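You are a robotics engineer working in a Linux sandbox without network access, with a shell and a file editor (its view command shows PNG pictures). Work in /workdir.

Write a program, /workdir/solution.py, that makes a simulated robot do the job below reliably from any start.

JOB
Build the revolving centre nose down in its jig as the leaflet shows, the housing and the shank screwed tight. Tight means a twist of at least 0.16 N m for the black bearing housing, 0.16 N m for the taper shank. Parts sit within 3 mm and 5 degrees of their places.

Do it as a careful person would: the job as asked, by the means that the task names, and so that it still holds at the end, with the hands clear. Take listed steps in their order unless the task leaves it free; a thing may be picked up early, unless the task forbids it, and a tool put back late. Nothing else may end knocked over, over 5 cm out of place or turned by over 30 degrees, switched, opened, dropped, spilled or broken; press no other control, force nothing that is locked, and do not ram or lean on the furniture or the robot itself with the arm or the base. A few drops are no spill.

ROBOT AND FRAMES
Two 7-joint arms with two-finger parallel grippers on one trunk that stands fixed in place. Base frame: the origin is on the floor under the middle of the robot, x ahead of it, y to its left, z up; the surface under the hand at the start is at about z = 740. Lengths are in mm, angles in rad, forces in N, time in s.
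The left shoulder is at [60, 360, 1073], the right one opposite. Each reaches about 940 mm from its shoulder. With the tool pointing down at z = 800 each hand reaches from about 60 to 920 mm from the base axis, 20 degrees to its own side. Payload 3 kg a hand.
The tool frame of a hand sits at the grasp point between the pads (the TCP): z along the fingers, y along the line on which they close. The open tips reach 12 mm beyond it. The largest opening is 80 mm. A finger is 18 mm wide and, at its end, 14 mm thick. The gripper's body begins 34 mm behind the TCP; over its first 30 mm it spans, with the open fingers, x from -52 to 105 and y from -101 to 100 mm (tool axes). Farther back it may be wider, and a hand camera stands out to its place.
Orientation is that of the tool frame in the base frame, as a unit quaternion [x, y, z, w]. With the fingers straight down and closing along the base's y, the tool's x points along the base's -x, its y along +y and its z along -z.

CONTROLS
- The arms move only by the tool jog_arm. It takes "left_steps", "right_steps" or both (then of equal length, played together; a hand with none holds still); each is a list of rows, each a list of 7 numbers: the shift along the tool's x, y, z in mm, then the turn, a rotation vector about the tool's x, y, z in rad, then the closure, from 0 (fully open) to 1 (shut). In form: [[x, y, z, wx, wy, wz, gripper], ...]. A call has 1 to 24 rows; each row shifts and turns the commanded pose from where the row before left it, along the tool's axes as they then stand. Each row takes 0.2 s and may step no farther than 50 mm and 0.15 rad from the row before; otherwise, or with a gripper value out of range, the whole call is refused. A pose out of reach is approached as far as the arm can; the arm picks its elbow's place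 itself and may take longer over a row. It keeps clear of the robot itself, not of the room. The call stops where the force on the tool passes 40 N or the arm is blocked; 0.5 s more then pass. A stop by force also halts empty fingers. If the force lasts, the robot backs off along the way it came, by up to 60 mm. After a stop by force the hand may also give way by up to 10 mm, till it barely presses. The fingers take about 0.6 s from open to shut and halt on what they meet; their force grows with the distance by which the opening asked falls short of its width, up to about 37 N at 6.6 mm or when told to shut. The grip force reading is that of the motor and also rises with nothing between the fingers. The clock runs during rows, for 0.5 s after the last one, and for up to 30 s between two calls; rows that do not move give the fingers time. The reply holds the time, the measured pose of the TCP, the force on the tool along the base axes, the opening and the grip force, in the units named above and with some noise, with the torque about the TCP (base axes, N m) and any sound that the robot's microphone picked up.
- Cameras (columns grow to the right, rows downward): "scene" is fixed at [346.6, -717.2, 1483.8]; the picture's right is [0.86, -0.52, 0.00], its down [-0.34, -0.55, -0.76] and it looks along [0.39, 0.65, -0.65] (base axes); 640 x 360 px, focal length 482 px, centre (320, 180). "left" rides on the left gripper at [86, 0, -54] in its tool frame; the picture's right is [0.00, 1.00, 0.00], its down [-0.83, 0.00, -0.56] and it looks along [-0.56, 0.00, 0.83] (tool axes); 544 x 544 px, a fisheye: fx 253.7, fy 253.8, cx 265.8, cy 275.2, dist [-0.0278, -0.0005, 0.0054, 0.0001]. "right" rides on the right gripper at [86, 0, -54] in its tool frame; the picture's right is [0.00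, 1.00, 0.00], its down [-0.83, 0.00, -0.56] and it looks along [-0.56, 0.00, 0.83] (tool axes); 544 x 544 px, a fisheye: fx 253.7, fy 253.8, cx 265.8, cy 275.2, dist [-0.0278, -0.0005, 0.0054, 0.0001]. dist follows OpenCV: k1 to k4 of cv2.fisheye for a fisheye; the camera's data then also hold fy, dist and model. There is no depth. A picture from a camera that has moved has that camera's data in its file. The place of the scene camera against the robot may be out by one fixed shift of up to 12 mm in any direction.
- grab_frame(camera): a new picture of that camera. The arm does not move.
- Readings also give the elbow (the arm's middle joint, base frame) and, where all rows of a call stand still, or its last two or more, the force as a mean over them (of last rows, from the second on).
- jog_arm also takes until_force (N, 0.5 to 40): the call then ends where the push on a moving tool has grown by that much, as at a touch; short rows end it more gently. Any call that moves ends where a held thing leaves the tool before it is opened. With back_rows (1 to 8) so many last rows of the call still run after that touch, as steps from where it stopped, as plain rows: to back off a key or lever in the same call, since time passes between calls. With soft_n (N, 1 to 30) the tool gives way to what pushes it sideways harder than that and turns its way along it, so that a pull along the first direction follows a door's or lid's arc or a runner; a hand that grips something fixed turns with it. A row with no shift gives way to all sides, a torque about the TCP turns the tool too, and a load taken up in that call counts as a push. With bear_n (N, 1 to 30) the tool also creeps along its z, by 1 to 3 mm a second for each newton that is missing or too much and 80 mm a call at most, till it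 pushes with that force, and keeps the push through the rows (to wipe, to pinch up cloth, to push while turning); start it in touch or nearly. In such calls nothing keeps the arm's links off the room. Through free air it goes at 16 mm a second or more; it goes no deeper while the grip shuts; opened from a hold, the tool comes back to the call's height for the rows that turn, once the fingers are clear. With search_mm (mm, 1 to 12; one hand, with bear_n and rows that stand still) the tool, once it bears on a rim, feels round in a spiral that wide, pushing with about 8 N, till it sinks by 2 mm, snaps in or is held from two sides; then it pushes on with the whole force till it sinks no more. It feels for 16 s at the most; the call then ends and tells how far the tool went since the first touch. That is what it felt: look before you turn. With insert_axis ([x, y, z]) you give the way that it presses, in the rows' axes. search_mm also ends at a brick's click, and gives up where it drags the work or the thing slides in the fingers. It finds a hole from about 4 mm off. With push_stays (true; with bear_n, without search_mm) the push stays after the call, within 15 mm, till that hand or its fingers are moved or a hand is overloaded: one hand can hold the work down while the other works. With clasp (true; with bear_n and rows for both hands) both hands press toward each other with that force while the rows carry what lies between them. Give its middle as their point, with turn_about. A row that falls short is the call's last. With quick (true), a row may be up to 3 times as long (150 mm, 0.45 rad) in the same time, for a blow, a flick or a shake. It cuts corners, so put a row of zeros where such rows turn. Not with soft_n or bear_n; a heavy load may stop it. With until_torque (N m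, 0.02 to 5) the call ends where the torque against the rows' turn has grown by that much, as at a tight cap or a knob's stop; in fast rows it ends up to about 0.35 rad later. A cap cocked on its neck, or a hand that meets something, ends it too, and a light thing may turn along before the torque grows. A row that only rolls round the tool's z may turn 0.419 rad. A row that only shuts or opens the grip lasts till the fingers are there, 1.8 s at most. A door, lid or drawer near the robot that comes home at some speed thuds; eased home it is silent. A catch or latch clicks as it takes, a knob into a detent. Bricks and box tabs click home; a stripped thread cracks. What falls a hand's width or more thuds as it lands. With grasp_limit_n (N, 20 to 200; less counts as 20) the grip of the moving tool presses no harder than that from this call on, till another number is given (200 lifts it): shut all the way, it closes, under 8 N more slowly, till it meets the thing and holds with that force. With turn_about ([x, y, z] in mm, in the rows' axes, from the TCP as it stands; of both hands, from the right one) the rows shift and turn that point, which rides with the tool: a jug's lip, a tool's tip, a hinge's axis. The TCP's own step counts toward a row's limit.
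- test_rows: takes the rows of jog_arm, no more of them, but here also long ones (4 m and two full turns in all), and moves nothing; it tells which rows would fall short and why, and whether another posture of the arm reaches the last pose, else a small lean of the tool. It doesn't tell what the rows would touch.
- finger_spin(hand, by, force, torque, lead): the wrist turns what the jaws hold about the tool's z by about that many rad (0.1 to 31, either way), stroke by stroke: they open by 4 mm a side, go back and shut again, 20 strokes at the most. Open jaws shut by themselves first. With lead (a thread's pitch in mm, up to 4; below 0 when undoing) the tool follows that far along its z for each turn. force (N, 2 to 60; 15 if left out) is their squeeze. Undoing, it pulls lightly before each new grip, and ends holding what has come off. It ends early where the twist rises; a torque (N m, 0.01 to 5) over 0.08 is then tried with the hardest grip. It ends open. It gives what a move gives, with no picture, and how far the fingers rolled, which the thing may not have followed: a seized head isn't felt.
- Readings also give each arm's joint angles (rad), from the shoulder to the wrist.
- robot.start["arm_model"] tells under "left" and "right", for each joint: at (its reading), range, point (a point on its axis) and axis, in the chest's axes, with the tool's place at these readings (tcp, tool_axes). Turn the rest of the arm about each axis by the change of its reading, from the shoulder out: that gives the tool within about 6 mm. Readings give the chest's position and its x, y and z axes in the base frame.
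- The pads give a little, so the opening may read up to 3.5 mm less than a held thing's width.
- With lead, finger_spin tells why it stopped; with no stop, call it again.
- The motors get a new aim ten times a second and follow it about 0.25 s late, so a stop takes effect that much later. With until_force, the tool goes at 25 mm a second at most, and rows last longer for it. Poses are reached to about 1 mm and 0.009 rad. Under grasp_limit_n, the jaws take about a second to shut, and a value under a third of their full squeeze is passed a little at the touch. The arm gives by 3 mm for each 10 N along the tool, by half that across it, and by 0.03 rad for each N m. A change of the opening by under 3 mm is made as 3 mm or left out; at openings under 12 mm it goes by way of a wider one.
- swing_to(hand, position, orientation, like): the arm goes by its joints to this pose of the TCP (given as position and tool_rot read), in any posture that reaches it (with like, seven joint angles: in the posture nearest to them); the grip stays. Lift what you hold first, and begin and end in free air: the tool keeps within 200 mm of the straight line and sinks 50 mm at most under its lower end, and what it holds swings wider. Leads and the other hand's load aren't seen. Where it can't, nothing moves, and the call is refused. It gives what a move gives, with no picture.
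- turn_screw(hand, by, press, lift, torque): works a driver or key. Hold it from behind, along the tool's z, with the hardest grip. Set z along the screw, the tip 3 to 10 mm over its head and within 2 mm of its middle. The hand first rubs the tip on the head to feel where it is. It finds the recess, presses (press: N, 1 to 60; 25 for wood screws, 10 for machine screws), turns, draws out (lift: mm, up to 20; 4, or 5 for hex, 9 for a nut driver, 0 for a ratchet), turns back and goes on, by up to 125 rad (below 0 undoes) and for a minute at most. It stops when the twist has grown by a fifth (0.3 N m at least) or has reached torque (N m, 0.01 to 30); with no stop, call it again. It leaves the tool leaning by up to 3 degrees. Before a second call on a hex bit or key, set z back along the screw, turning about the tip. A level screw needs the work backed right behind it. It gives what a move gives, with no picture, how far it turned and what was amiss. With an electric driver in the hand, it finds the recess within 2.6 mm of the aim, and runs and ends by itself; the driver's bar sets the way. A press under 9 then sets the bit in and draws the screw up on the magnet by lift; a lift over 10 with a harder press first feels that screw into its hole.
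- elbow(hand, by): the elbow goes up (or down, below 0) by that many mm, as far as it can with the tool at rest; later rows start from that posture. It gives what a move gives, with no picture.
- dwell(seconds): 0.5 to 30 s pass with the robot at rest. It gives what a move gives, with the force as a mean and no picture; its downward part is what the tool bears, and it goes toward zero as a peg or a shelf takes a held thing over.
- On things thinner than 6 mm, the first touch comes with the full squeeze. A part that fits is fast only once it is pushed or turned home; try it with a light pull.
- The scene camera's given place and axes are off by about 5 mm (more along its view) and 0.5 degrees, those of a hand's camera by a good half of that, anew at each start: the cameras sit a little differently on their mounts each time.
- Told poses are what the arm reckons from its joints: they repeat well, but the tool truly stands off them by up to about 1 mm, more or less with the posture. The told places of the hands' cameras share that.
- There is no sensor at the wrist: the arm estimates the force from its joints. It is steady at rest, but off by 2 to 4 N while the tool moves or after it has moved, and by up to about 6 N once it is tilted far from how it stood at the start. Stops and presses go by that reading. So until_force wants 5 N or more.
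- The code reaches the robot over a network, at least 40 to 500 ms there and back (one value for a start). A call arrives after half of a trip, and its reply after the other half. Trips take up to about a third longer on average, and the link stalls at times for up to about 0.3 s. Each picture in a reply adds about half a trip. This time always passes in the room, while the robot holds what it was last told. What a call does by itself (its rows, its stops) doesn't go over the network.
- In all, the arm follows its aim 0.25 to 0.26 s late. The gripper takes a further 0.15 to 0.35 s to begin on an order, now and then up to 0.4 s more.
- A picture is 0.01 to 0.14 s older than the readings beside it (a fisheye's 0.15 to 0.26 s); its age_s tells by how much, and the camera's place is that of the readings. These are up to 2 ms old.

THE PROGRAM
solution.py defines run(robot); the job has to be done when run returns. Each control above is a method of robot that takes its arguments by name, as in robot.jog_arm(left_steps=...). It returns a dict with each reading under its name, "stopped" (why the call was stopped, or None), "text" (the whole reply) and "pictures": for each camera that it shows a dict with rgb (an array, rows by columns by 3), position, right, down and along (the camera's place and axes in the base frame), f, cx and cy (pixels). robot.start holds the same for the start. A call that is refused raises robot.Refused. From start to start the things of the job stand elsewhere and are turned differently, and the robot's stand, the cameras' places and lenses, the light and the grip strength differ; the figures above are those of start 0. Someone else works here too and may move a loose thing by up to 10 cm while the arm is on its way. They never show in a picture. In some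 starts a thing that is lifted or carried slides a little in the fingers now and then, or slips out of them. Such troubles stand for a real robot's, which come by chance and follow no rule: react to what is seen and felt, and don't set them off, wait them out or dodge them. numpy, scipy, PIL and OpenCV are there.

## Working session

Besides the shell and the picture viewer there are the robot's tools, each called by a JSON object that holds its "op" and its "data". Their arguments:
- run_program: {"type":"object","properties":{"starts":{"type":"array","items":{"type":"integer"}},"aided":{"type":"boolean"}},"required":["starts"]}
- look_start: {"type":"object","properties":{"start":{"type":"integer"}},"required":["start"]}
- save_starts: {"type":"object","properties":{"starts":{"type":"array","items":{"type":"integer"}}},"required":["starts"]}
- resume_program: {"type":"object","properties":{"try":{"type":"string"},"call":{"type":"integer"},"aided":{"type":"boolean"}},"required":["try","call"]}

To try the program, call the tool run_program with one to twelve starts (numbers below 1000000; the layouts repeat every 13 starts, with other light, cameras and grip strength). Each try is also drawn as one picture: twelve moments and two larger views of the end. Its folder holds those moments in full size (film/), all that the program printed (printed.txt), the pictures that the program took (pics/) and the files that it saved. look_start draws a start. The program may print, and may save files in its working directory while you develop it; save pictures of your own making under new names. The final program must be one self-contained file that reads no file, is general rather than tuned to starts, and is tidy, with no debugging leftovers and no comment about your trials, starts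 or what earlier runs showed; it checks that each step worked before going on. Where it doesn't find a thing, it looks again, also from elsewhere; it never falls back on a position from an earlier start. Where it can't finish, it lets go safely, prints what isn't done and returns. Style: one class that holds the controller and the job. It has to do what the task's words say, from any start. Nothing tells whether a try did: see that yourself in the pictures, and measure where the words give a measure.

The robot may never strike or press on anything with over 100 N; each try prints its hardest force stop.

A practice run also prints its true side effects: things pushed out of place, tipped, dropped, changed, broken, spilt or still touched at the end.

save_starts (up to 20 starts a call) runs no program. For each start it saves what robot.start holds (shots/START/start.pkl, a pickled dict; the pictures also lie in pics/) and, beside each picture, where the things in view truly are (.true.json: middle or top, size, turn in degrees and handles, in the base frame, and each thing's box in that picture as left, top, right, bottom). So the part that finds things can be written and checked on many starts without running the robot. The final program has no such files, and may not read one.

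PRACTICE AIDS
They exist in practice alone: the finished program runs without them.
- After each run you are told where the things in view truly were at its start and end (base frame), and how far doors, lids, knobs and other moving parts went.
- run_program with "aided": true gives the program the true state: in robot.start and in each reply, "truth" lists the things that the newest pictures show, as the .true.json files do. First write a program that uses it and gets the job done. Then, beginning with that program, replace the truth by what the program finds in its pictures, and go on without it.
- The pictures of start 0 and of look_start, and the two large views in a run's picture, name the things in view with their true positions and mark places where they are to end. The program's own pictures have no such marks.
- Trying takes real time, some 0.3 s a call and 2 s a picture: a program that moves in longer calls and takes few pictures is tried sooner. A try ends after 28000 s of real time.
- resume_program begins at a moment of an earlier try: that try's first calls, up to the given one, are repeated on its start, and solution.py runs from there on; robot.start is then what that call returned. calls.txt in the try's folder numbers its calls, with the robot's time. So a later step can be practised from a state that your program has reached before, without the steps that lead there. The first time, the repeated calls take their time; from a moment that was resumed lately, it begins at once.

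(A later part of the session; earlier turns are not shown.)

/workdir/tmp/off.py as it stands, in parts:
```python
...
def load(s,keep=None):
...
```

```bash
cd /workdir && cat src/60_job.py | head -330
```

```text
    # ------------------------------------------------------------------ looking

    def overview(self):
        """Pictures of the whole bench, each time from other places."""
        ahead, height, sides = SURVEYS[self.surveys % len(SURVEYS)]
        self.surveys += 1
        views = []
        for hand, row in zip(HANDS, sides):
            self.set_gap(hand, OPEN)
            for y in row:
                self.travel(hand, self.frame((ahead, y, BENCH + height), DOWN))
                views.append(self.look(hand))
            if self.mount[hand] is self.told_mount[hand]:
                self.calibrate(views[-len(row):])
        return views

    def survey(self):
        """Find the fixtures and all loose parts, looking again from elsewhere as long as any is missing."""
        self.things = [thing for thing in self.things if thing.kind not in ORDER]
        self.urgent = []
        for _ in SURVEYS:
            views = self.overview()
            colours, free = self.take_stock(views)
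            if all(map(self.thing, FIXTURES)):
                for kind in self.missing().elements():
                    self.follow_up(islice(self.leads(views, colours, free, kind), 3))
            if not self.missing():
                break
        self.astray = {kind: spot for kind, spot in self.astray.items() if kind in self.missing()}

    def follow_up(self, leads):
        """Look closely at the places where a part may be, and keep the one that bears it out best."""
        borne_out = []
        for lead in leads:
            viewpoint, least = self.viewpoint(lead), LEAST_LIKENESS[lead.kind]
            lead.score = self.locate(self.two_views(*viewpoint), lead) if viewpoint else 0
            if lead.score > 1.3 * least:
                borne_out.append(lead)
            if lead.score > CONVINCING * least:
                break
        self.things += sorted(borne_out, key=lambda lead: lead.score)[-1:]

    def viewpoint(self, thing):
        """A hand and a tool pose from which its camera has a close, clear view of a thing, or None."""
        middle, blockers = self.middle(thing.kind, thing.pose), self.blockers(thing)
        turns = self.tool_turns("ZY", range(0, 360, 30), range(-40, 41, 20))
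        poses = np.array([self.frame(middle - far * axes[:, 2], axes) for far in (65, 95, 135) for axes in turns])
        costs = np.array([self.strain(hand, poses) + norm(poses[:, :3, 3] - middle, axis=1) / 30 for hand in HANDS])
        for h, i in self.cheapest(costs):
            eye = (poses[i] @ self.mount[HANDS[h]])[:3, 3]
            hidden = (self.hidden(self.shapes[kind], self.unapply(pose, [middle]), self.unapply(pose, eye))[0]
                      for kind, pose in blockers)
            if not any(hidden) and not self.collides(HANDS[h], [poses[i]], OPEN, 12):
                return HANDS[h], poses[i]
        return None

    def two_views(self, hand, pose):
        """A picture from beside a tool pose and one from the pose itself, where the hand stays."""
        level = np.cross(pose[:3, 1], Z) / norm(np.cross(pose[:3, 1], Z))
        besides = (self.moved(pose, self.turn(Z * angle) @ level * 70 + rise * Z)
                   for rise in (0, 30, 70) for angle in np.radians([0, 45, -45, 90, -90, 135, -135, 180]))
        clear = (beside for beside in besides
                 if self.strain(hand, beside) < np.inf and not self.collides(hand, [beside], self.gap(hand), 12))
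        views = []
        for stop in (*islice(clear, 1), pose):
            self.travel(hand, stop)
            views.append(self.look(hand))
        return views

    def blockers(self, thing):
        """The things that may hide some of this one."""
        middle = self.middle(thing.kind, thing.pose)
        return [(other.kind, other.pose) for other in self.things if other is not thing and other.kind != "leaflet"
                and norm(self.apply(other.pose, self.skins[other.kind]) - middle, axis=1).min() < 90]

    def upright_over(self, point):
        """The hand that reaches a point best with its fingers straight down, and that tool pose."""
        pose = self.frame(point, DOWN)
        return max(HANDS, key=lambda hand: self.posture(hand, pose).slack), pose

    def measure(self, fixture):
        """Measure a fixture's place from close by."""
        hand, pose = self.upright_over(self.apply(fixture.pose, (self.length(fixture.kind) + 60) * Z))
        self.set_gap(hand, OPEN, wait=False)
        views = self.two_views(hand, pose)
        fixture.pose, score = self.search(views, fixture.kind, [fixture.pose], self.grid([X, Y], 8, 0.75), UPRIGHT)
        if score < LEAST_LIKENESS[fixture.kind]:
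            self.forget(fixture)
            raise RuntimeError(f"the {fixture.kind} is not where it was seen")
        fixture.measured = True

    def check_nose_ring(self):
        """Without the spindle the nose ring can slide in the jig; if it has, it counts as a loose part again."""
        work = self.host()
        hand, pose = self.upright_over(self.apply(work.pose, 160 * Z))
        self.set_gap(hand, OPEN, wait=False)
        _, score = self.search(self.two_views(hand, pose), "work", [work.pose], self.grid([X, Y], 5, 0.75),
                               blockers=[("jig", work.pose)])
        if score < LEAST_LIKENESS["nose ring"]:
            self.forget(work)
            self.done, self.astray["nose ring"] = 0, work.pose[:3, 3]
            raise RuntimeError("the nose ring has left its place")

    def settle(self, views, kind, pose, blockers):
        """Fit a resting part's rough pose finely. Returns the pose and its likeness."""
        yaws = np.radians(np.arange(-4, 5) if abs(pose[2, 2]) < 0.7 else [0])
        poses = [self.moved(pose, turn=yaw * Z, about=self.middle(kind, pose)) for yaw in yaws]
        freedom = LEANING if 0.7 < pose[2, 2] < 0.99 else UPRIGHT
        return self.search(views, kind, poses, self.grid([X, Y], 3, 0.5), freedom, blockers, tries=3)

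    def end_for_end(self, views, fit, blockers):
        """The lying shank's fit or its reverse, which differ little except at the stud."""
        reverse = self.moved(fit[0], turn=np.pi * Z, about=self.apply(fit[0], 47.5 * Z))
        return max(fit, self.settle(views, "shank", reverse, blockers),
                   key=lambda way: way[1] + self.likeness(views, "stud", way[0], [("shank", way[0]), *blockers]))

    def locate(self, views, thing):
        """Correct a part's pose by close pictures. Returns how well they bear it out."""
        kind, spot, blockers = thing.kind, self.middle(thing.kind, thing.pose), self.blockers(thing)
        if thing.tumbled:
            views = [self.unexplained(view, thing) for view in views]
        poses = self.rest_poses(kind, spot) + [thing.pose] * (not thing.tumbled)
        pose, _ = self.search(views, kind, poses, self.grid([X, Y], 22, 1.1), blockers=blockers, tries=4)
        usual = self.settle(views, kind, pose, blockers)
        fits = [self.end_for_end(views, usual, blockers) if kind == "shank" and not self.stands(pose) else usual]
        if thing.tumbled:
            unusual = (self.search_tumbled(views, kind, spot, self.relief(thing), 1.2, blockers),
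                       self.search(views, kind, [thing.pose], self.grid([X, Y, Z], 4, 0.8), FREE, blockers))
            fits += [fit for fit in unusual if fit[1] > 1.12 * usual[1]]
        thing.pose, score = max(fits, key=lambda fit: fit[1])
        return score

    def inspect(self, thing, plan):
        """Measure a part's pose from close by: from just above the planned grasp if there is one."""
        viewpoint = (plan.hand, self.hovering(plan.pick)) if plan else self.viewpoint(thing)
        if viewpoint:
            self.set_gap(viewpoint[0], plan.width + FINGER_ROOM if plan else OPEN, wait=False)
        least = max(LEAST_LIKENESS[thing.kind], 0.55 * thing.score)
        if not viewpoint or self.locate(self.two_views(*viewpoint), thing) < least:
            self.lose(thing, thing.pose)
            raise RuntimeError(f"the {thing.kind} is not where it was seen")

    def check_hold(self, view):
        """See whether the held part has plainly slid or swung between the fingers, and if so, how it sits now."""
        held, tool = self.held[view.hand], view.tool
        kind, expected, closing = held.thing.kind, tool @ held.grip, tool[:3, 1]
        pose, score = self.search([view], kind, [expected], self.grid([X, Y, Z], 1, 0.5), FREE / 100)
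        aside = closing * (closing @ (pose - expected)[:3, 3])
        downs = -np.array([self.way_out(tool), tool[:3, :3] @ held.up])
        swings = np.radians(np.arange(-24, 25, 3)) if abs(held.grip[2, 2]) < 0.99 else np.zeros(1)
        freedom = np.vstack([np.hstack([downs, 0 * downs]), np.r_[0, 0, 0, closing * swings.max() / 40]])
        swung = [self.moved(expected, aside, closing * angle, self.apply(tool, 5 * Z)) for angle in swings]
        pose, better = self.search([view], kind, swung, self.grid(downs, 6, 0.7) + 5 * downs.sum(0), freedom)
        if better > max(score + 0.08, LEAST_LIKENESS[kind]):
            held.grip = inv(tool) @ self.moved(pose, -aside)

    def aim(self, plan):
        """Look at the held part and at its goal. Returns the tool pose that brings the one into the other.

        One picture doesn't tell well enough how a small ring sits. If it has slid, it only goes on deeper.
        """
        view, host, held = self.look(plan.hand), plan.host, self.held[plan.hand]
        if self.length(held.thing.kind) > 20:
            self.check_hold(view)
        if host and host.kind == "work" and self.done > 1:
            pose, score = self.search([view], "work", [host.pose], self.grid([X, Y], 4, 0.5), ON_BENCH[:2],
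                                      [("jig", host.pose), (held.thing.kind, view.tool @ held.grip)])
            if score > 0.3:
                plan.goal = pose @ self.frame(SEATS[self.done] * Z, pose[:3, :3].T @ plan.goal[:3, :3])
        return plan.goal @ inv(held.grip)

    # ------------------------------------------------------------------ handling

    def choose(self, plans):
        """The first of these plans that the arm's joints allow, or None."""
        refused = []
        for plan in plans:
            turns = np.array([plan.pick[:3, :3], plan.place[:3, :3]])
            if not any(hand == plan.hand and abs(turns - other).max() < 0.2 for hand, other in refused):
                above = self.frame(plan.drop * Z) @ plan.place
                if self.can_reach(plan.hand, [self.hovering(plan.pick), plan.pick, above, plan.place]):
                    return plan
                refused.append((plan.hand, turns))
        return None

    def holds(self, hand):
        held = self.held[hand]
        return bool(held) and -3.8 < self.gap(hand) - held.width < 2.5

    def has_lost_load(self, hand):
        return bool(self.held[hand]) and not self.holds(hand)

    def feel(self, hand, goal, force, near):
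        """Go slowly toward a pose, and slower still near it, till the tool meets this force.

        The joints' friction can feel like a touch, so a stop counts only if it is near the goal or comes twice.
        """
        for _ in range(3):
            before, way = self.tool(hand), self.between(hand, self.commanded(hand), goal, 2.5)
            way = [pose for i, pose in enumerate(way) if i % 2 or norm((pose - goal)[:3, 3]) < near]
            self.follow(hand, way, until_force=force)
            if self.miss(hand, goal) < near or self.miss(hand, before) < 4 or self.has_lost_load(hand):
                return

    def pick(self, thing, plan):
        """Take a part and lift it."""
        hand, out = plan.hand, self.way_out(plan.pick)
        self.set_gap(hand, plan.width + FINGER_ROOM, wait=False)
        self.travel(hand, self.hovering(plan.pick))
        self.feel(hand, plan.pick, 8, 3.5)
        if self.miss(hand, plan.pick) > 3.5:
            self.lose(thing, thing.pose)
            raise RuntimeError(f"the fingers met something on their way to the {thing.kind}")
        self.set_gap(hand, 0)
        tool = self.tool(hand)
        grip = inv(tool) @ thing.pose
        middle = self.middle(thing.kind, grip)
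        centred = self.moved(grip, -middle[1] * Y, np.cross(Y, grip[:3, 2]) * grip[1, 2], middle)
        self.held[hand] = SimpleNamespace(thing=thing, grip=centred, width=plan.width, up=out @ tool[:3, :3])
        if not self.holds(hand):
            self.held[hand] = None
            self.lose(thing, thing.pose)
            raise RuntimeError(f"the fingers did not close on the {thing.kind}")
        in_host = norm((thing.pose - plan.goal)[:2, 3]) < 10
        if self.shift(hand, max(HOVER, plan.drop * in_host) * out) or not self.holds(hand):
            raise RuntimeError(f"the {thing.kind} did not come up with the hand")

    def sink(self, hand, height, force):
        """Lower the tool toward a height till it meets this force. Returns how far above that height it is then."""
        tool, beyond = self.tool(hand), 4 + force / STIFFNESS
        self.feel(hand, self.moved(tool, (height - beyond - tool[2, 3]) * Z), force, beyond + 5)
        return self.tool(hand)[2, 3] - height

    def lower(self, thing, plan):
        """Set the held part on or into its goal, far enough to let go, feeling for the way in if it meets a rim."""
        hand, entered = plan.hand, plan.drop - APPROACH - 3.5
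        safe = SAFE_HEIGHTS.get(thing.kind, entered) if plan.final else 4 if plan.host else APPROACH
        for width in (4, 5, 7):
            place = self.aim(plan)
            self.go(hand, self.frame((plan.drop - 8) * Z) @ place, 5)
            height = self.sink(hand, place[2, 3], 7) if self.holds(hand) else 0
            for _ in range(2):
                if safe < height < entered and self.holds(hand):
                    height = self.sink(hand, place[2, 3], 14)
                if height > safe and plan.host and self.holds(hand):
                    self.follow(hand, [], rest=2, bear_n=9, search_mm=width, insert_axis=(-place[2, :3]).tolist())
                    before, height = height, self.sink(hand, place[2, 3], 7) if self.holds(hand) else 0
                    if height > before - 2:
                        break
            if height <= safe or not self.holds(hand):
                return
            self.shift(hand, (plan.drop - height) * Z, rest=2)
        raise RuntimeError(f"the {thing.kind} does not go down into its place")

    def let_go(self, hand, rise=HOVER):
        """Open the fingers a little and bring them up and away."""
        held = self.held[hand]
        self.set_gap(hand, max(held.width + FINGER_ROOM if held else 0, self.gap(hand) + 4))
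        self.held[hand] = None
        self.shift(hand, max(rise, HOVER) * self.way_out(self.tool(hand)))

    def put(self, thing, plan):
        """Carry the held part to its goal and leave it there. Returns whether it was screwed tight."""
        hand = plan.hand
        self.travel(hand, self.frame(plan.drop * Z) @ plan.place)
        if self.holds(hand):
            self.lower(thing, plan)
        over_seat = plan.final and norm((self.tool(hand) - plan.place)[:2, 3]) < 30
        if not self.holds(hand) and not over_seat:
            raise RuntimeError(f"the {thing.kind} has slipped out of the fingers")
        tight = plan.final and thing.kind in THREADS and self.holds(hand) and self.screw(hand, thing.kind)
        thing.pose, thing.tumbled = plan.goal, self.length(thing.kind) < 30 and plan.goal[2, 2] < 0.99
        thing.relays += 1
        self.let_go(hand, plan.drop)
        return tight

    def roll(self, hand, angle, **options):
        return self.go(hand, self.tool(hand) @ self.frame(axes=self.turn(angle * Z)), **options)

    def screw(self, hand, kind):
        """Turn the part between the fingers down its thread. Returns whether it then withstands the test torque."""
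        torque, test = THREADS[kind]
        for _ in range(5):
            self.call("finger_spin", hand=hand, by=31, force=20, torque=torque, lead=PITCH)
            gap = self.gap(hand)
            for _ in range(2):
                self.roll(hand, -0.5 * (self.posture(hand, self.tool(hand)).roll > 0))
                self.set_gap(hand, 0)
                tight = "torque" in (self.roll(hand, 0.2, turn=0.02, until_torque=test) or "")
                self.set_gap(hand, gap)
                if not tight:
                    break
            else:
                return True
        return False

    def screw_again(self, thing, plan, height):
        """Take hold of a part that stands on its thread, undo it a little and screw it down anew."""
        hand, grasp = plan.hand, self.frame(height * Z) @ plan.place
        self.set_gap(hand, plan.width + 2 * FINGER_ROOM, wait=False)
        self.travel(hand, self.hovering(grasp))
        self.feel(hand, grasp, 8, 3.5)
        self.call("finger_spin", hand=hand, by=-6, force=30, torque=1, lead=-PITCH)
        self.set_gap(hand, 0)
        self.sink(hand, plan.place[2, 3], 10)
        tight = self.screw(hand, thing.kind)
        self.let_go(hand)
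        return tight

    def press(self, kind, force, turn):
        """Push the next part down with the fingertips. Returns how far above its seat it stays."""
        top = self.apply(self.seat(), (self.length(kind) + FINGERTIP) * Z)
        clear = BENCH + self.length(self.host().kind) + self.length(kind) + FINGERTIP + 15
        hand, above = self.upright_over((*top[:2], clear))
        above = self.moved(above, turn=turn * Z)
        self.set_gap(hand, PRESS_GAPS.get(kind, 19), wait=False)
        self.travel(hand, above)
        height = self.sink(hand, top[2], force)
        self.go(hand, above)
        return height

    def check_seat(self, thing, plan, tight):
        """Feel whether the part is home, and bring it home if it isn't."""
        kind, first = thing.kind, 28 if thing.kind in PUSH_FITS else 12
        for force, turn in ((first, 0), (28, 1), (34, -1), (37, 0)):
            height = self.press(kind, force, turn)
            if height < -SEAT_TOLERANCE:
                self.lose(thing, self.seat())
                raise RuntimeError(f"the {kind} is not in its place")
            if height < SEAT_TOLERANCE and (tight or kind not in THREADS):
```

```bash
cd /workdir && cat src/60_job.py | tail -n +331; ls runs/026_start100/pics | tail -32
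```

```text
                return
            thing.pose = self.frame(height * Z) @ plan.goal
            if kind in THREADS:
                tight = self.screw_again(thing, plan, height)
        thing.tumbled, self.beyond_help = True, self.done > 1
        raise RuntimeError(f"the {kind} does not go home")

    def recover(self):
        """After a mishap: lay down what a hand still holds, and bring the hands up clear of everything."""
        for hand, held in self.held.items():
            if held and self.gap(hand) > 8:
                self.follow(hand, [], rest=3)
            if held and self.gap(hand) > 8 and self.closure[hand] == 1:
                self.lay_down(hand)
            if held:
                self.lose(held.thing, self.tool(hand))
            if held or self.tool(hand)[2, 3] < BENCH + 200:
                self.let_go(hand)

    def lay_down(self, hand):
        """Lower the held part till it rests: on a clear place if there is a way to one, else where it is."""
        held, tool = self.held[hand], self.tool(hand)
        held.thing.pose = tool @ held.grip
        grasp = SimpleNamespace(tools=tool[None], widths=np.array([held.width]), costs=np.zeros(1),
                                clear={(other, 0): other == hand for other in HANDS})
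        plan = self.choose(chain(self.relays(held.thing, grasp), self.standing_up(held.thing, grasp)))
        way = plan and self.route(hand, tool, self.frame(HOVER * Z) @ plan.place)
        if way:
            self.follow(hand, way, rest=2)
        self.sink(hand, BENCH + 2 * FINGERTIP - 4, 7)
        if way and plan.host:
            self.follow(hand, [], rest=2, bear_n=9, search_mm=6, insert_axis=(-plan.place[2, :3]).tolist())

    # ------------------------------------------------------------------ the job

    def drag(self, thing):
        """Draw a ring that the fingers can't get round to a place with more room. Returns whether there was a way."""
        for hand, tool, shift in self.drags(thing) if self.length(thing.kind) < 30 else ():
            if self.can_reach(hand, [self.moved(tool, 20 * Z), tool, self.moved(tool, shift)]):
                self.set_gap(hand, OPEN, wait=False)
                self.travel(hand, self.moved(tool, 20 * Z))
                self.sink(hand, tool[2, 3], 6)
                self.shift(hand, shift, 5, until_force=15)
                thing.pose, thing.tumbled = self.moved(thing.pose, (self.tool(hand) - tool)[:3, 3] * (1, 1, 0)), True
                self.shift(hand, 25 * Z)
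                return True
        return False

    def take(self, thing, options):
        """Look closely at a part and pick it up for the best of its plans. Returns that plan."""
        self.inspect(thing, next(options(thing), None))
        for cramped in (False, True):
            self.cramped = cramped
            plan = self.choose(options(thing))
            if plan:
                self.pick(thing, plan)
                return plan
        if not self.drag(thing):
            self.lose(thing, thing.pose)
        raise RuntimeError(f"there is no way to take the {thing.kind} from where it lay")

    def advance(self):
        """Do the next step toward seating the next part."""
        self.cramped = False
        if self.done == 1:
            self.check_nose_ring()
        needed = (*FIXTURES, ORDER[self.done])
        if not all(map(self.thing, needed)):
            self.survey()
            if not all(map(self.thing, needed)):
                self.beyond_help = self.fruitless
                self.fruitless = True
                raise RuntimeError("not found: " + ", ".join(self.missing()))
            self.urgent, self.fruitless = self.hemmed_in(), False
        for fixture in map(self.thing, ("jig", "block") if ORDER[self.done] == "shank" else ("jig",)):
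            if not fixture.measured:
                self.measure(fixture)
        if self.urgent:
            thing = self.urgent.pop(0)
            self.put(thing, self.take(thing, lambda part: self.relays(part, self.grasps(part))))
            return
        thing = self.thing(ORDER[self.done])
        plan = self.take(thing, self.moves)
        tight = self.put(thing, plan)
        if plan.final:
            self.check_seat(thing, plan, tight)
            self.add_to_work(thing)

    @staticmethod
    def attempt(step, *arguments):
        """Do a step and tell what went wrong, if anything did. Returns whether it worked."""
        try:
            step(*arguments)
        except Exception as trouble:
            print("trouble:", trouble)
            return False
        return True

    def run(self):
        steps = Counter()
        while self.done < len(ORDER) and steps[self.done] < STEPS_PER_PART and not self.beyond_help:
            steps[self.done] += 1
            if not self.attempt(self.advance):
                self.attempt(self.recover)
        for hand in HANDS:
            self.attempt(self.travel, hand, self.home(hand))
        if self.done < len(ORDER):
            print("not fitted:", ", ".join(ORDER[self.done:]))
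        else:
            print("the centre is built; the housing and the shank are tight")


def run(robot):
    CentreBuilder(robot).run()
337_right.json
337_right.png
377_right.json
377_right.png
379_right.json
379_right.png
381_right.json
381_right.png
383_right.json
383_right.png
387_left.json
387_left.png
389_left.json
389_left.png
391_left.json
391_left.png
395_right.json
395_right.png
397_right.json
397_right.png
399_right.json
399_right.png
401_right.json
401_right.png
408_right.json
408_right.png
415_right.json
415_right.png
417_right.json
417_right.png
424_right.json
424_right.png
```

```bash
cd /workdir && ls runs/026_start100/pics | grep png | tail -22 | tr '\n' ' '; cat tmp/show.py; cat dev.sh; cat src/dev.py
```

```text
309_right.png 312_right.png 314_right.png 321_right.png 327_right.png 329_right.png 337_right.png 377_right.png 379_right.png 381_right.png 383_right.png 387_left.png 389_left.png 391_left.png 395_right.png 397_right.png 399_right.png 401_right.png 408_right.png 415_right.png 417_right.png 424_right.png # show.py run_dir cols size [x0,y0,x1,y1] n n n ... : hand pictures of a dev run by call number -> tmp/a.png
import sys,pickle,cv2,numpy as np
d=pickle.load(open(sys.argv[1]+'/shots.pkl','rb')); cols,S=int(sys.argv[2]),int(sys.argv[3]); a=sys.argv[4:]; box=(0,0,544,544)
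if ',' in a[0]: box=tuple(map(int,a.pop(0).split(',')))
ims=[]
for s in d['shots']:
    if str(s['n']) in a:
        im=np.ascontiguousarray(np.asarray(s['picture']['rgb'])[box[1]:box[3],box[0]:box[2],::-1]); im=cv2.resize(im,(S,S*im.shape[0]//im.shape[1]),interpolation=cv2.INTER_CUBIC)
        cv2.putText(im,str(s['n']),(3,14),0,.5,(0,255,255),1); ims.append(im)
ims+=[ims[0]*0]*(-len(ims)%cols)
cv2.imwrite('/workdir/tmp/a.png',np.vstack([np.hstack(ims[i:i+cols]) for i in range(0,len(ims),cols)]))
#!/bin/sh
# dev.sh [stop_at] [resume state file] [script file]: development build (with logging) -> solution.py
cd /workdir; cat src/[0-9]*.py src/dev.py > solution.py
echo "STOP_AT=${1:-99}" >> solution.py
if [ -n "$2" ]; then echo "RESUME='/workdir/$2'" >> solution.py; else echo "RESUME=None" >> solution.py; fi
[ -n "$3" ] && cat $3 >> solution.py
python3 -m py_compile solution.py
python3 tmp/lint.py solution.py


# ---- development wrapper (never part of the final file)
import pickle, time, traceback, os
np.set_printoptions(precision=2, suppress=True, linewidth=200)
NAMES={'bronze nose ring':'nose ring','pointed spindle':'spindle','large ball bearing':'large bearing','bronze spacer':'spacer','black thrust washer':'washer','ball cage':'cage','small ball bearing':'small bearing','black bearing housing':'housing','taper shank':'shank'}
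def tilt(T): return np.degrees(np.arccos(np.clip(abs(T[2,2]),0,1)))
def draw(v,view,kind,T,S=200,half=None,txt='',blockers=()):
    P,uv,n=v.edges_in(view,kind,T,3.5,blockers)
    if not len(uv): return np.zeros((S,S,3),np.uint8)
    c=(uv.max(0)+uv.min(0))/2; half=half or (uv.max(0)-uv.min(0)).max()/2*1.3+6; s=S/2/half
    A=np.array([[s,0,S/2-s*c[0]],[0,s,S/2-s*c[1]]])
    im=cv2.warpAffine(np.ascontiguousarray(np.asarray(view.lens['rgb'])[...,::-1]),A,(S,S),flags=cv2.INTER_CUBIC); im=(255*np.clip(im/200.,0,1)**.7).astype(np.uint8)
    for p in uv@A[:,:2].T+A[:,2]: cv2.circle(im,tuple((p*16).astype(int).tolist()),8,(255,255,0),-1,cv2.LINE_AA,4)
    cv2.putText(im,txt,(2,12),0,.4,(0,255,255),1)
    return im
class Stop(BaseException): pass
class Dev(CentreBuilder):
    def __init__(s,robot,resume=None):
        s.n=0; s.arm_log=[]; s.logf=open('log.txt','w'); s.shots=[]; s.crops=[]; s.depth=0; s.truth=None; s.stop_at=99; s.quiet=False
        if resume:
            d=pickle.load(open(resume,'rb')); s.robot=robot; s.__dict__.update(d); s.state.update(robot.start); s.shapes={**s.shapes,**SHAPES}; s.skins={k:s.skin(k) for k in s.shapes}
        else: super().__init__(robot)
    def log(s,*a): print(*a,file=s.logf,flush=True)
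    def dump(s):
        d={k:v for k,v in s.__dict__.items() if k not in('robot','logf','shots','crops','skins','arm_log','stop_at','depth')}
        d['state']={k:v for k,v in s.state.items() if k!='pictures' and not k.startswith('stopped in')}
        pickle.dump(d,open(f'state{s.n}.pkl','wb')); s.log(f'## state{s.n} done={s.done}')
    def call(s,control,**k):
        s.n+=1; r=super().call(control,**k); h=k.get('hand') or ('left' if 'left_steps' in k else 'right')
        o={a:(np.round(b,2).tolist() if not isinstance(b,str) else b) for a,b in k.items() if not a.endswith('steps') and a!='hand'}
        extra=[l for l in r['text'].splitlines() if not l.startswith(('left_','right_','t:','chest','left joints','right joints','stopped in','stops so far'))]
        s.log('   ',s.n,h[0].upper(),control if control!='jog_arm' else len(k[h+'_steps']),o or '',f"t{r['t']:.0f}",r[h+'_position'],f'{tilt(s.tool(h)):.0f}d F',r[h+'_force'],'gap',r[h+'_finger_gap'],r[h+'_grip_force'],'STOP '+str(r['stopped']).replace('the force on the tool changed by as much as was asked','TOUCH').split('; the commanded')[0].replace('stopped in ','').replace(' (right hand)','').replace(' (left hand)','') if r['stopped'] else '',f"Tz {r[h+'_ft_torque'][2]}" if 'until_torque' in k else '',' / '.join(extra)[:200])
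        A=s.posture(h,s.tool(h)); s.arm_log.append((s.n,h,r[h+'_joint angles'],r[h+'_elbow'],tilt(s.tool(h)),A.slack,A.twist,np.pi-A.bend,A.roll+s.arms[h].mid_roll))
        return r
    def look(s,hand):
        s.n+=1; r=s.robot.grab_frame(camera=hand); w=s.make_view(hand,r['pictures'][hand]); w.n=s.n; s.truth=r.get('truth') or s.truth
        s.shots.append(dict(n=s.n,hand=hand,picture=r['pictures'][hand],gap=s.gap(hand),truth=r.get('truth'),done=s.done)); s.log('   ',s.n,'look',hand); return w
    def true(s,kind,c):
        ts=[t for t in s.truth or [] if NAMES.get(t['name'])==kind]
        if not ts: return ''
        t=min(ts,key=lambda t:norm(t['centre']-c)); return f"true {t['centre']} tilt {t['tilt']} yaw {t['yaw']}"
    def take_stock(s,*a,**k):
        s.quiet=True; r=super().take_stock(*a,**k); s.quiet=False
        s.log('stock',' '.join(f'{t.kind[:5]}{s.middle(t.kind,t.pose).round().astype(int)}{t.score:.2f}' for t in s.things),'missing',list(s.missing())); return r
    def leads(s,*a):
        t=time.time(); s.quiet=True; L=list(super().leads(*a)); s.quiet=False
        s.log('  !! leads',a[-1],f'{time.time()-t:.0f}s',' '.join(f'{s.middle(t.kind,t.pose).round().astype(int)}{tilt(t.pose):.0f}d {t.score:.2f}' for t in L[:4])); return iter(L)
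    def attempt(s,step,*a):
        try: step(*a)
        except Exception as e:
            s.quiet=False; m=str(e)[:110] if isinstance(e,RuntimeError) else traceback.format_exc()[-700:]; print(f'[{s.n} d{s.done}]',m); s.log('  !! trouble',m)
            if not isinstance(e,(RuntimeError,s.robot.Refused)): raise Stop()
            return False
        return True
    def search(s,views,kind,poses,*a,**k):
        P,sc=super().search(views,kind,poses,*a,**k)
        if not s.quiet:
            c=s.middle(kind,P); s.log(f'  fit#{len(s.crops)}',kind,c,'d',c-s.middle(kind,poses[0]),f'tilt {tilt(P):.1f} score {sc:.2f}',s.true(kind,c))
            s.crops.append(draw(s,views[-1],kind,P,txt=f'#{len(s.crops)} c{getattr(views[-1],"n",0)} {sc:.2f}'))
        return P,sc
    def can_reach(s,hand,stops):
        s.n+=1; r=super().can_reach(hand,stops)
        if not r: s.log('  !! test_rows refused',hand,[round(tilt(T)) for T in stops],s.posture(hand,np.array(stops)).slack,s.posture(hand,np.array(stops)).roll)
        return r
    def check_hold(s,view):
        h=s.held[view.hand]; g=h.grip; s.log('  <expect',s.middle(h.thing.kind,view.tool@g)); super().check_hold(view)
        if h.grip is not g: s.log('  !! grip changed',s.middle(h.thing.kind,h.grip)-s.middle(h.thing.kind,g),np.degrees(Rotation.from_matrix(h.grip[:3,:3]@g[:3,:3].T).as_rotvec()))
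    def choose(s,*a,**k):
        t=time.time(); p=super().choose(*a,**k)
        s.log('  plan',f'{time.time()-t:.1f}s',p and f'{p.hand} {tilt(p.pick):.0f}>{tilt(p.place):.0f} w{p.width} cost {p.cost:.1f} final {p.final}')
        return p
    def advance(s):
        s.dump()
        if s.done>=s.stop_at: raise Stop()
        return super().advance()
    def finish(s):
        pickle.dump(dict(shots=s.shots,mount=s.mount,told=s.told_mount,things=s.things),open('shots.pkl','wb'))
        pickle.dump(s.arm_log,open('arm.pkl','wb'))
        for k in range(0,len(s.crops),24):
            ims=s.crops[k:k+24]; ims+=[ims[0]*0]*(-len(ims)%6)
            cv2.imwrite(f'fits{k//24}.png',np.vstack([np.hstack(ims[i:i+6]) for i in range(0,len(ims),6)]))
def wrap(name):
    def f(s,*a,**k):
        s.log(' >',name); r=getattr(CentreBuilder,name)(s,*a,**k)
        if isinstance(r,(bool,float,np.bool_,str)): s.log(' <',name,r)
        return r
    setattr(Dev,name,f)
for name in ('survey','inspect','pick','put','check_seat','screw','press','lower','let_go','aim','recover','lay_down','screw_again','follow_up'):
    if hasattr(CentreBuilder,name): wrap(name)
def run(robot):
    v=Dev(robot,RESUME); v.stop_at=STOP_AT; t=time.time()
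    try: (globals().get('script') or Dev.run)(v)
    except Stop: pass
    except Exception: print(traceback.format_exc()[-900:])
    v.finish(); print(f'done {v.done} calls {v.n} real {time.time()-t:.0f}s')
```

```bash
cd /workdir && cat > tmp/pics.py <<'EOF'
# pics.py run_dir cols size [x0,y0,x1,y1] n n ... : a run's own pictures by file number -> tmp/a.png
import sys,glob,cv2,numpy as np
cols,S=int(sys.argv[2]),int(sys.argv[3]); a=sys.argv[4:]; box=(0,0,544,544)
if ',' in a[0]: box=tuple(map(int,a.pop(0).split(',')))
ims=[]
for n in a:
    f=glob.glob(f'{sys.argv[1]}/pics/{int(n):03d}_*.png')[0]
    im=cv2.imread(f)[box[1]:box[3],box[0]:box[2]]; im=cv2.resize(im,(S,S*im.shape[0]//im.shape[1]),interpolation=cv2.INTER_CUBIC)
    im=(255*(im/255.)**.7).astype(np.uint8)
    cv2.putText(im,n,(3,14),0,.5,(0,255,255),1); ims.append(im)
ims+=[ims[0]*0]*(-len(ims)%cols)
cv2.imwrite('/workdir/tmp/a.png',np.vstack([np.hstack(ims[i:i+cols]) for i in range(0,len(ims),cols)]))
EOF
python3 tmp/pics.py runs/026_start100 4 330 120,150,420,450 321 327 329 337 395 397 399 401 408 415 417 424; cmp solution.py runs/026_start100/solution.py && echo same
```

```text
same
```

View /workdir/tmp/a.png

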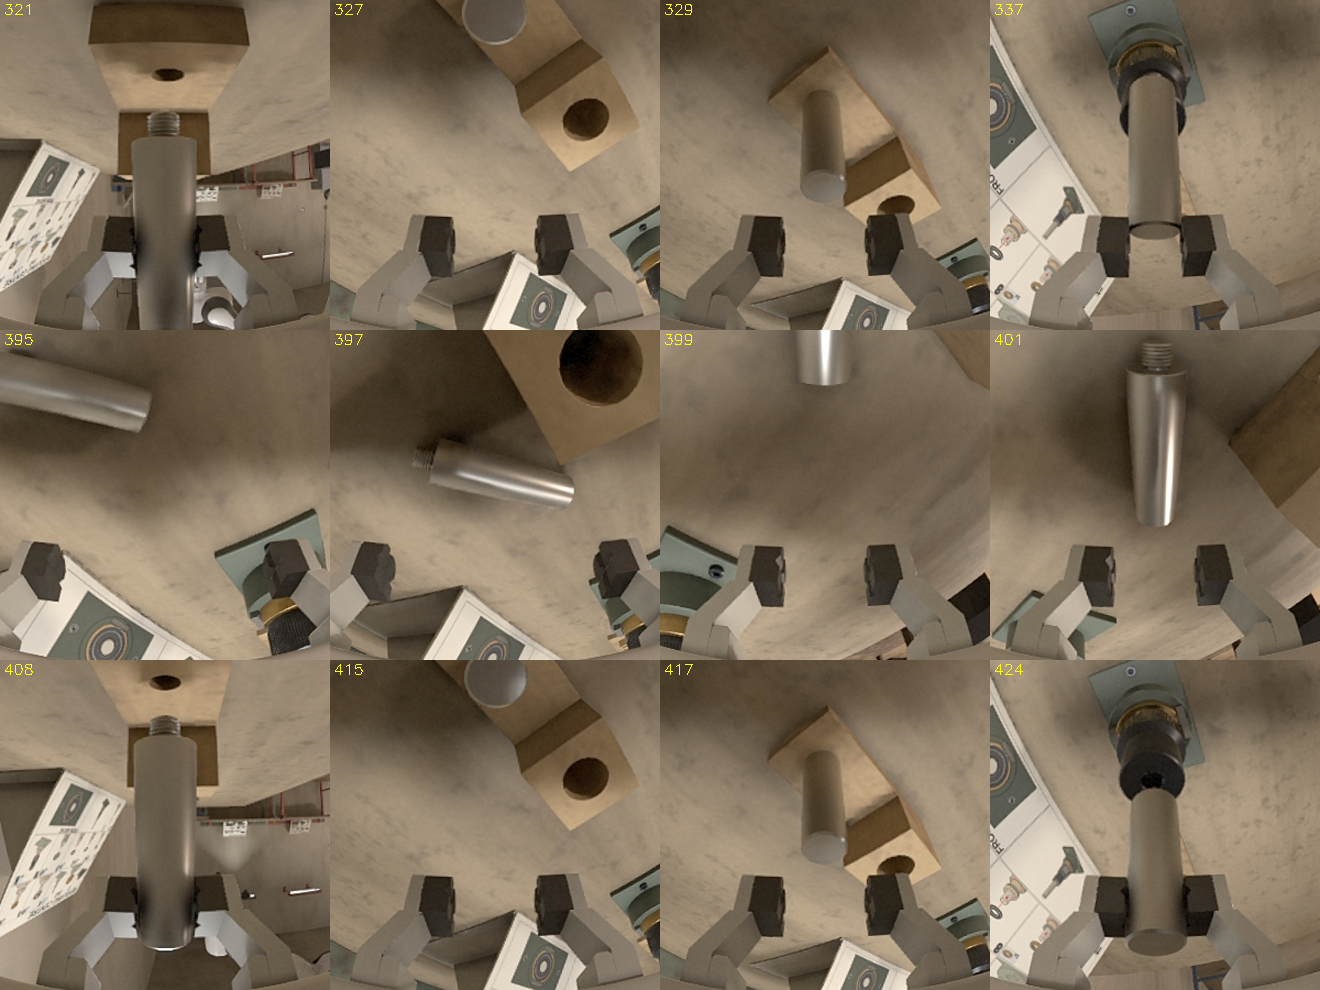

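```bash
cd /workdir && cat > tmp/ends.py <<'EOF'
# ends.py RUNNO : last moment of each try of a run -> tmp/a.png
import sys,glob,cv2,numpy as np
ims=[]
for d in sorted(glob.glob(f'/workdir/runs/{sys.argv[1]}_start*')):
    im=cv2.imread(sorted(glob.glob(d+'/film/*.png'))[-1]); im=cv2.resize(im,(426,240),interpolation=cv2.INTER_AREA)
    im=(255*(im/255.)**.75).astype(np.uint8); cv2.putText(im,d.split('start')[-1],(3,14),0,.5,(0,255,255),1); ims.append(im)
ims+=[ims[0]*0]*(-len(ims)%3)
cv2.imwrite('/workdir/tmp/a.png',np.vstack([np.hstack(ims[i:i+3]) for i in range(0,len(ims),3)]))
EOF
python3 tmp/ends.py 026; grep -n "def home" -A8 src/40_move.py src/50_plan.py; cat src/00_head.py | tail -n +50
```

```text
src/40_move.py:212:    def home(self, hand):
src/40_move.py-213-        shoulder = self.arms[hand].shoulder
src/40_move.py-214-        return self.frame((shoulder[0] + 580, 1.35 * shoulder[1], BENCH + 250), DOWN)
src/40_move.py-215-
src/40_move.py-216-    def look(self, hand):
src/40_move.py-217-        return self.make_view(hand, self.robot.grab_frame(camera=hand)["pictures"][hand])
src/40_move.py-218-
TONES = {"jig": "green", "block": "warm", "rack": "warm", "nose ring": "warm", "spindle": "steel",
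         "large bearing": "red", "spacer": "warm", "washer": "black", "cage": "warm", "small bearing": "steel",
         "housing": "black", "shank": "steel", "stud": "steel", "work": "warm"}
# The ways in which a thing can rest: tilt of its axis (degrees) and height of its middle over the bench.
RESTS = {"jig": [(0, 20.35)], "block": [(0, 26)], "rack": [(0, 11)],
         "nose ring": [(0, 11)], "spindle": [(84, 16)], "large bearing": [(0, 5.5)],
         "spacer": [(0, 5)], "washer": [(0, 1.8)], "cage": [(0, 2.3)], "small bearing": [(0, 4.5)],
         "housing": [(96.8, 23.8), (0, 35.5), (180, 35.5)], "shank": [(91.4, 11.2)]}
RACK_RESTS = {"washer": [(0, 9.8), (0, 21.8)], "cage": [(0, 10.3), (0, 22.3), (29, 16.7)]}
# How freely a fit may shift (mm) and turn (rad) a pose.
FREE, LEANING = np.diag([2, 2, 1, 0.1, 0.1, 0.1]), np.diag([2, 2, 0.1, 0.05, 0.05, 0.05])
UPRIGHT, ON_BENCH = LEANING[[0, 1, 2, 5]], LEANING[[0, 1, 5]]
LEAST_LIKENESS = {**dict.fromkeys(SHAPES, 0.3), "spindle": 0.16, "shank": 0.22, "cage": 0.25}
CONVINCING = 1.8
# Overview pictures: how far ahead and how high the hands go, and to which places across the bench.
SURVEYS = ((720, 240, ((-520, -300, -80), (320, 100))), (770, 200, ((-550, -400, -240, -90), (430, 260, 110))),
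           (660, 220, ((-560, -380, -190), (380, 190, 0))))
BENCH_FRONT, BENCH_HALF_WIDTH = 548.0, 595.0
# Where the fingers may take a part: height on its axis, width there, how unwelcome that grip is and, if it
# doesn't fit all round, the turns (degrees) at which it does.
GRIPS = {"nose ring": [(11, 50, 0, 90), (19, 40, 0.6), (7, 58, 0.5, 0, 10, 20, 160, 170)],
         "spindle": [(68, 14.5, 0), (84, 14.5, 0.4), (34, 26, 0.2)],
         "large bearing": [(5.5, 35, 0), (10, 35, 0.5)], "spacer": [(5, 23, 0), (9, 23, 0.5)],
         "washer": [(1.8, 28, 0)], "cage": [(2.3, 28, 0)], "small bearing": [(4.5, 28, 0), (8, 28, 0.5)],
         "housing": [(48, 40, 0), (59, 40, 0.2), (25, 50, 0.3), (17, 50, 0.4), (9, 50, 0.9)],
         "shank": [(48, 22, 0), (70, 21, 0.3), (24, 23, 0.4)]}
FIXTURES = ("jig", "block", "rack")
ORDER = ("nose ring", "spindle", "large bearing", "spacer", "washer", "cage", "washer", "small bearing",
         "housing", "shank")
SEATS = (36, 10, 62, 73, 83, 87, 92, 96, 50, 111)
SEAT_TOLERANCE = 2.0
PUSH_FITS = ("large bearing", "small bearing")
# Torques (N m) to tighten with and to test with; they are well over what is asked since the arm feels them roughly.
THREADS = {"housing": (0.6, 0.4), "shank": (0.45, 0.24)}
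PITCH = 1.5
# How far above its seat a part may be let go, and the opening with which the fingertips meet its top.
SAFE_HEIGHTS = {"nose ring": 2.8, "spindle": 15, "housing": 7, "shank": 7}
PRESS_GAPS = {"nose ring": 26, "spindle": 0, "shank": 0}
SHANK_HOLE = (0, -39, 6)
FINGER_ROOM = 9.0
# The extra room that each piece of the hand gets, usually and where a part can't be taken with that much.
BERTHS = {False: np.array([0, 0, 0, 0, 2, 2, 4, 4, 6, 6, 6]), True: np.array([-1] * 8 + [0] * 3)}
WRIST_ROOM = 70.0
WIDEST_WRIST = 580.0
HOVER = 45.0
APPROACH = 16.0
FINGERTIP = 12.7
FINGER_CORNER = (8.0, 52.0, 12.0)
STIFFNESS = 1.7
EASY_STANDING, EASY_LYING = 3.2, 6.0
STEPS_PER_PART = 14


class CentreBuilder:
    """Finds the parts with the hand cameras and assembles them."""

    def __init__(self, robot):
        self.robot = robot
        self.state = dict(robot.start)
        self.mount, self.told_mount = {}, {}
        self.things, self.urgent, self.astray = [], [], {}
        self.done = self.surveys = 0
        self.cramped = self.fruitless = self.beyond_help = False
        self.closure = dict.fromkeys(HANDS, 0.0)
        self.held = dict.fromkeys(HANDS)
        self.arms = {hand: self.measure_arm(hand) for hand in HANDS}
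        self.shapes = dict(SHAPES)
        self.skins = {kind: self.skin(kind) for kind in SHAPES}

    def length(self, kind):
        return max(solid["wall"][-1][0] for solid in self.shapes[kind])

    def middle(self, kind, pose):
        return self.apply(pose, Z * self.length(kind) / 2)
```

View /workdir/tmp/a.png

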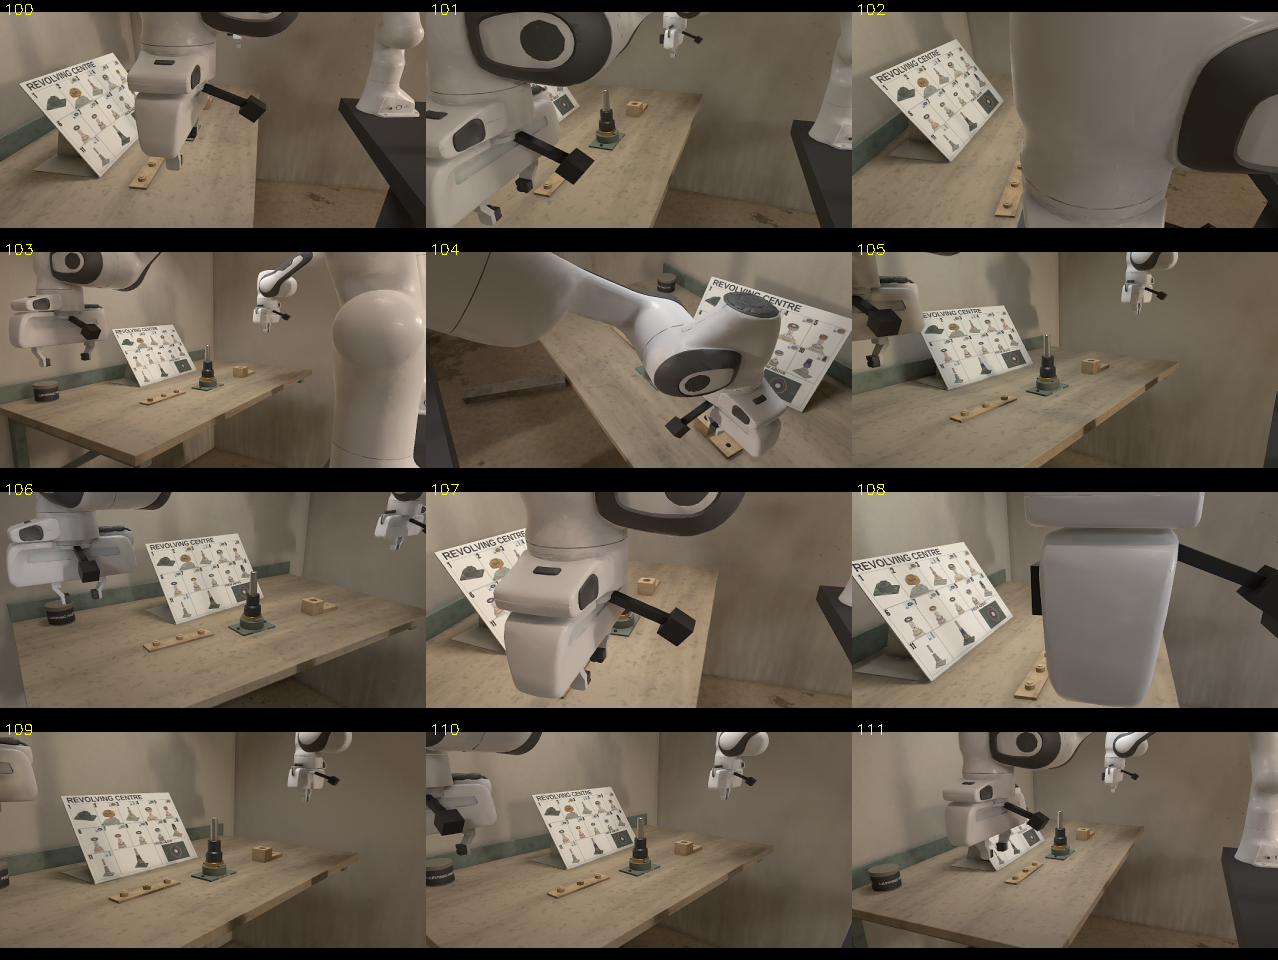

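```bash
cd /workdir && cat runs/026_start100/pics/424_right.json && cat > tmp/stack.py <<'EOF'
# stack.py RUNNO start... : the last hand pictures aimed at the jig, cropped round it -> tmp/a.png
import sys,glob,json,cv2,numpy as np
rows=[]
for arg in sys.argv[2:]:
    st,jy=arg.split(':'); ims=[]
    for f in sorted(glob.glob(f'/workdir/runs/{sys.argv[1]}_start{st}/pics/*.json')):
        j=json.load(open(f))
        if 'dist' not in j: continue
        d=np.array([770,float(jy),825])-j['position']; c=np.array([j['right'],j['down'],j['along']])@d
        th=np.arctan2(np.hypot(*c[:2]),c[2])
        if np.linalg.norm(d)>260 or th>0.9: continue
        u,v=np.array([j['cx'],j['cy']])+j['f']*th*c[:2]/np.hypot(*c[:2]); h=60*254/np.linalg.norm(d); s=110/h
        im=cv2.warpAffine(cv2.imread(f[:-4]+'png'),np.array([[s,0,110-s*u],[0,s,110-s*v]]),(220,220),flags=cv2.INTER_CUBIC)
        im=(255*(im/255.)**.65).astype(np.uint8); cv2.putText(im,st+' '+f.split('/')[-1][:3],(3,14),0,.5,(0,255,255),1); ims.append(im)
    ims=ims[-6:]; ims+=[ims[0]*0]*(6-len(ims)); rows.append(np.hstack(ims))
cv2.imwrite('/workdir/tmp/a.png',np.vstack(rows))
EOF
python3 tmp/stack.py 026 100:-10 104:-110 109:-160
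```

```text
{"position": [741.2, -93.3, 1006.0], "right": [-0.9453, 0.3265, 0.0016], "down": [0.2702, 0.7796, 0.5652], "along": [0.1833, 0.5346, -0.825], "f": 253.7, "cx": 265.8, "cy": 275.2, "fy": 253.8, "dist": [-0.0278, -0.0005, 0.0054, 0.0001], "model": "fisheye", "age_s": 0.175}
```

View /workdir/tmp/a.png

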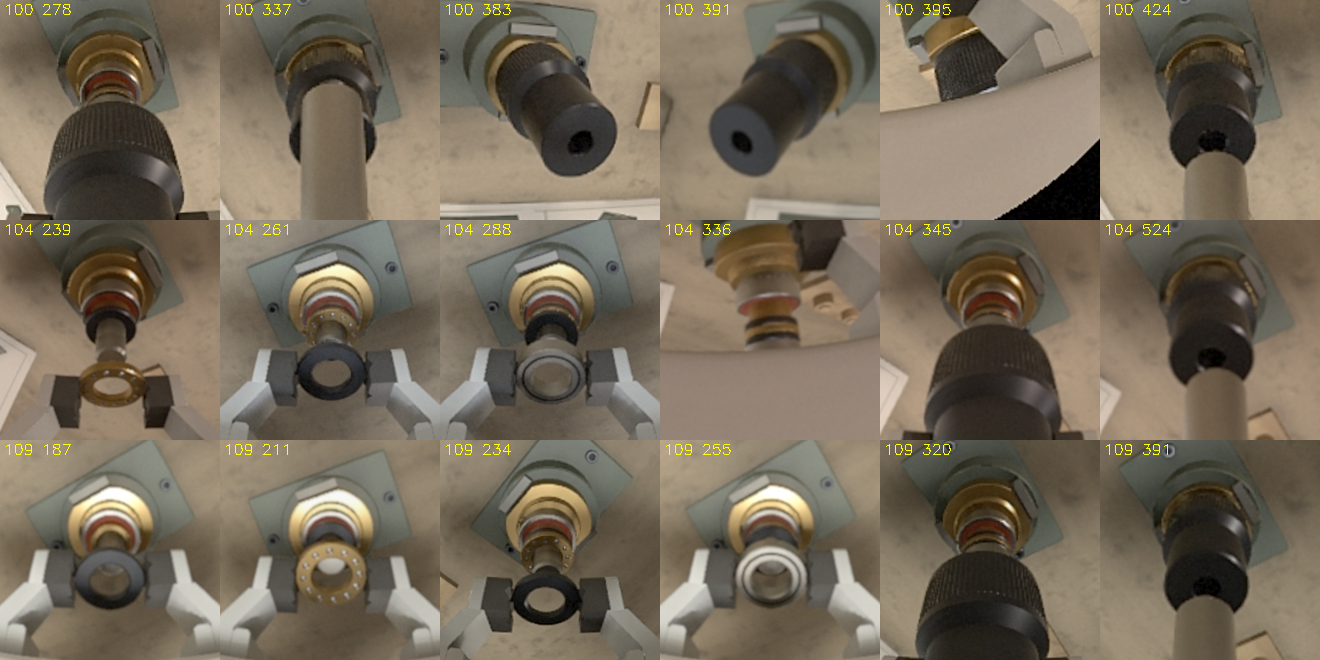

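```bash
cd /workdir && cp -r src tmp/src_v4 && cp solution.py tmp/final_v4.py && ./dev.sh && cat tmp/lg.sh
```

```text
#!/bin/sh
# lg.sh run [from] [to]: the telling lines of a dev log
grep -E "fit#|plan|\{|##|<|STOP|!!" /workdir/runs/$1/log.txt | sed -n "${2:-1},${3:-999}p" | sed "s/'until_force'/uf/; s/, 'insert_axis'[^}]*//; s/the [a-z]* tool went since the first touch/went/; s/  */ /g; s/'//g" | cut -c1-${W:-170}
```

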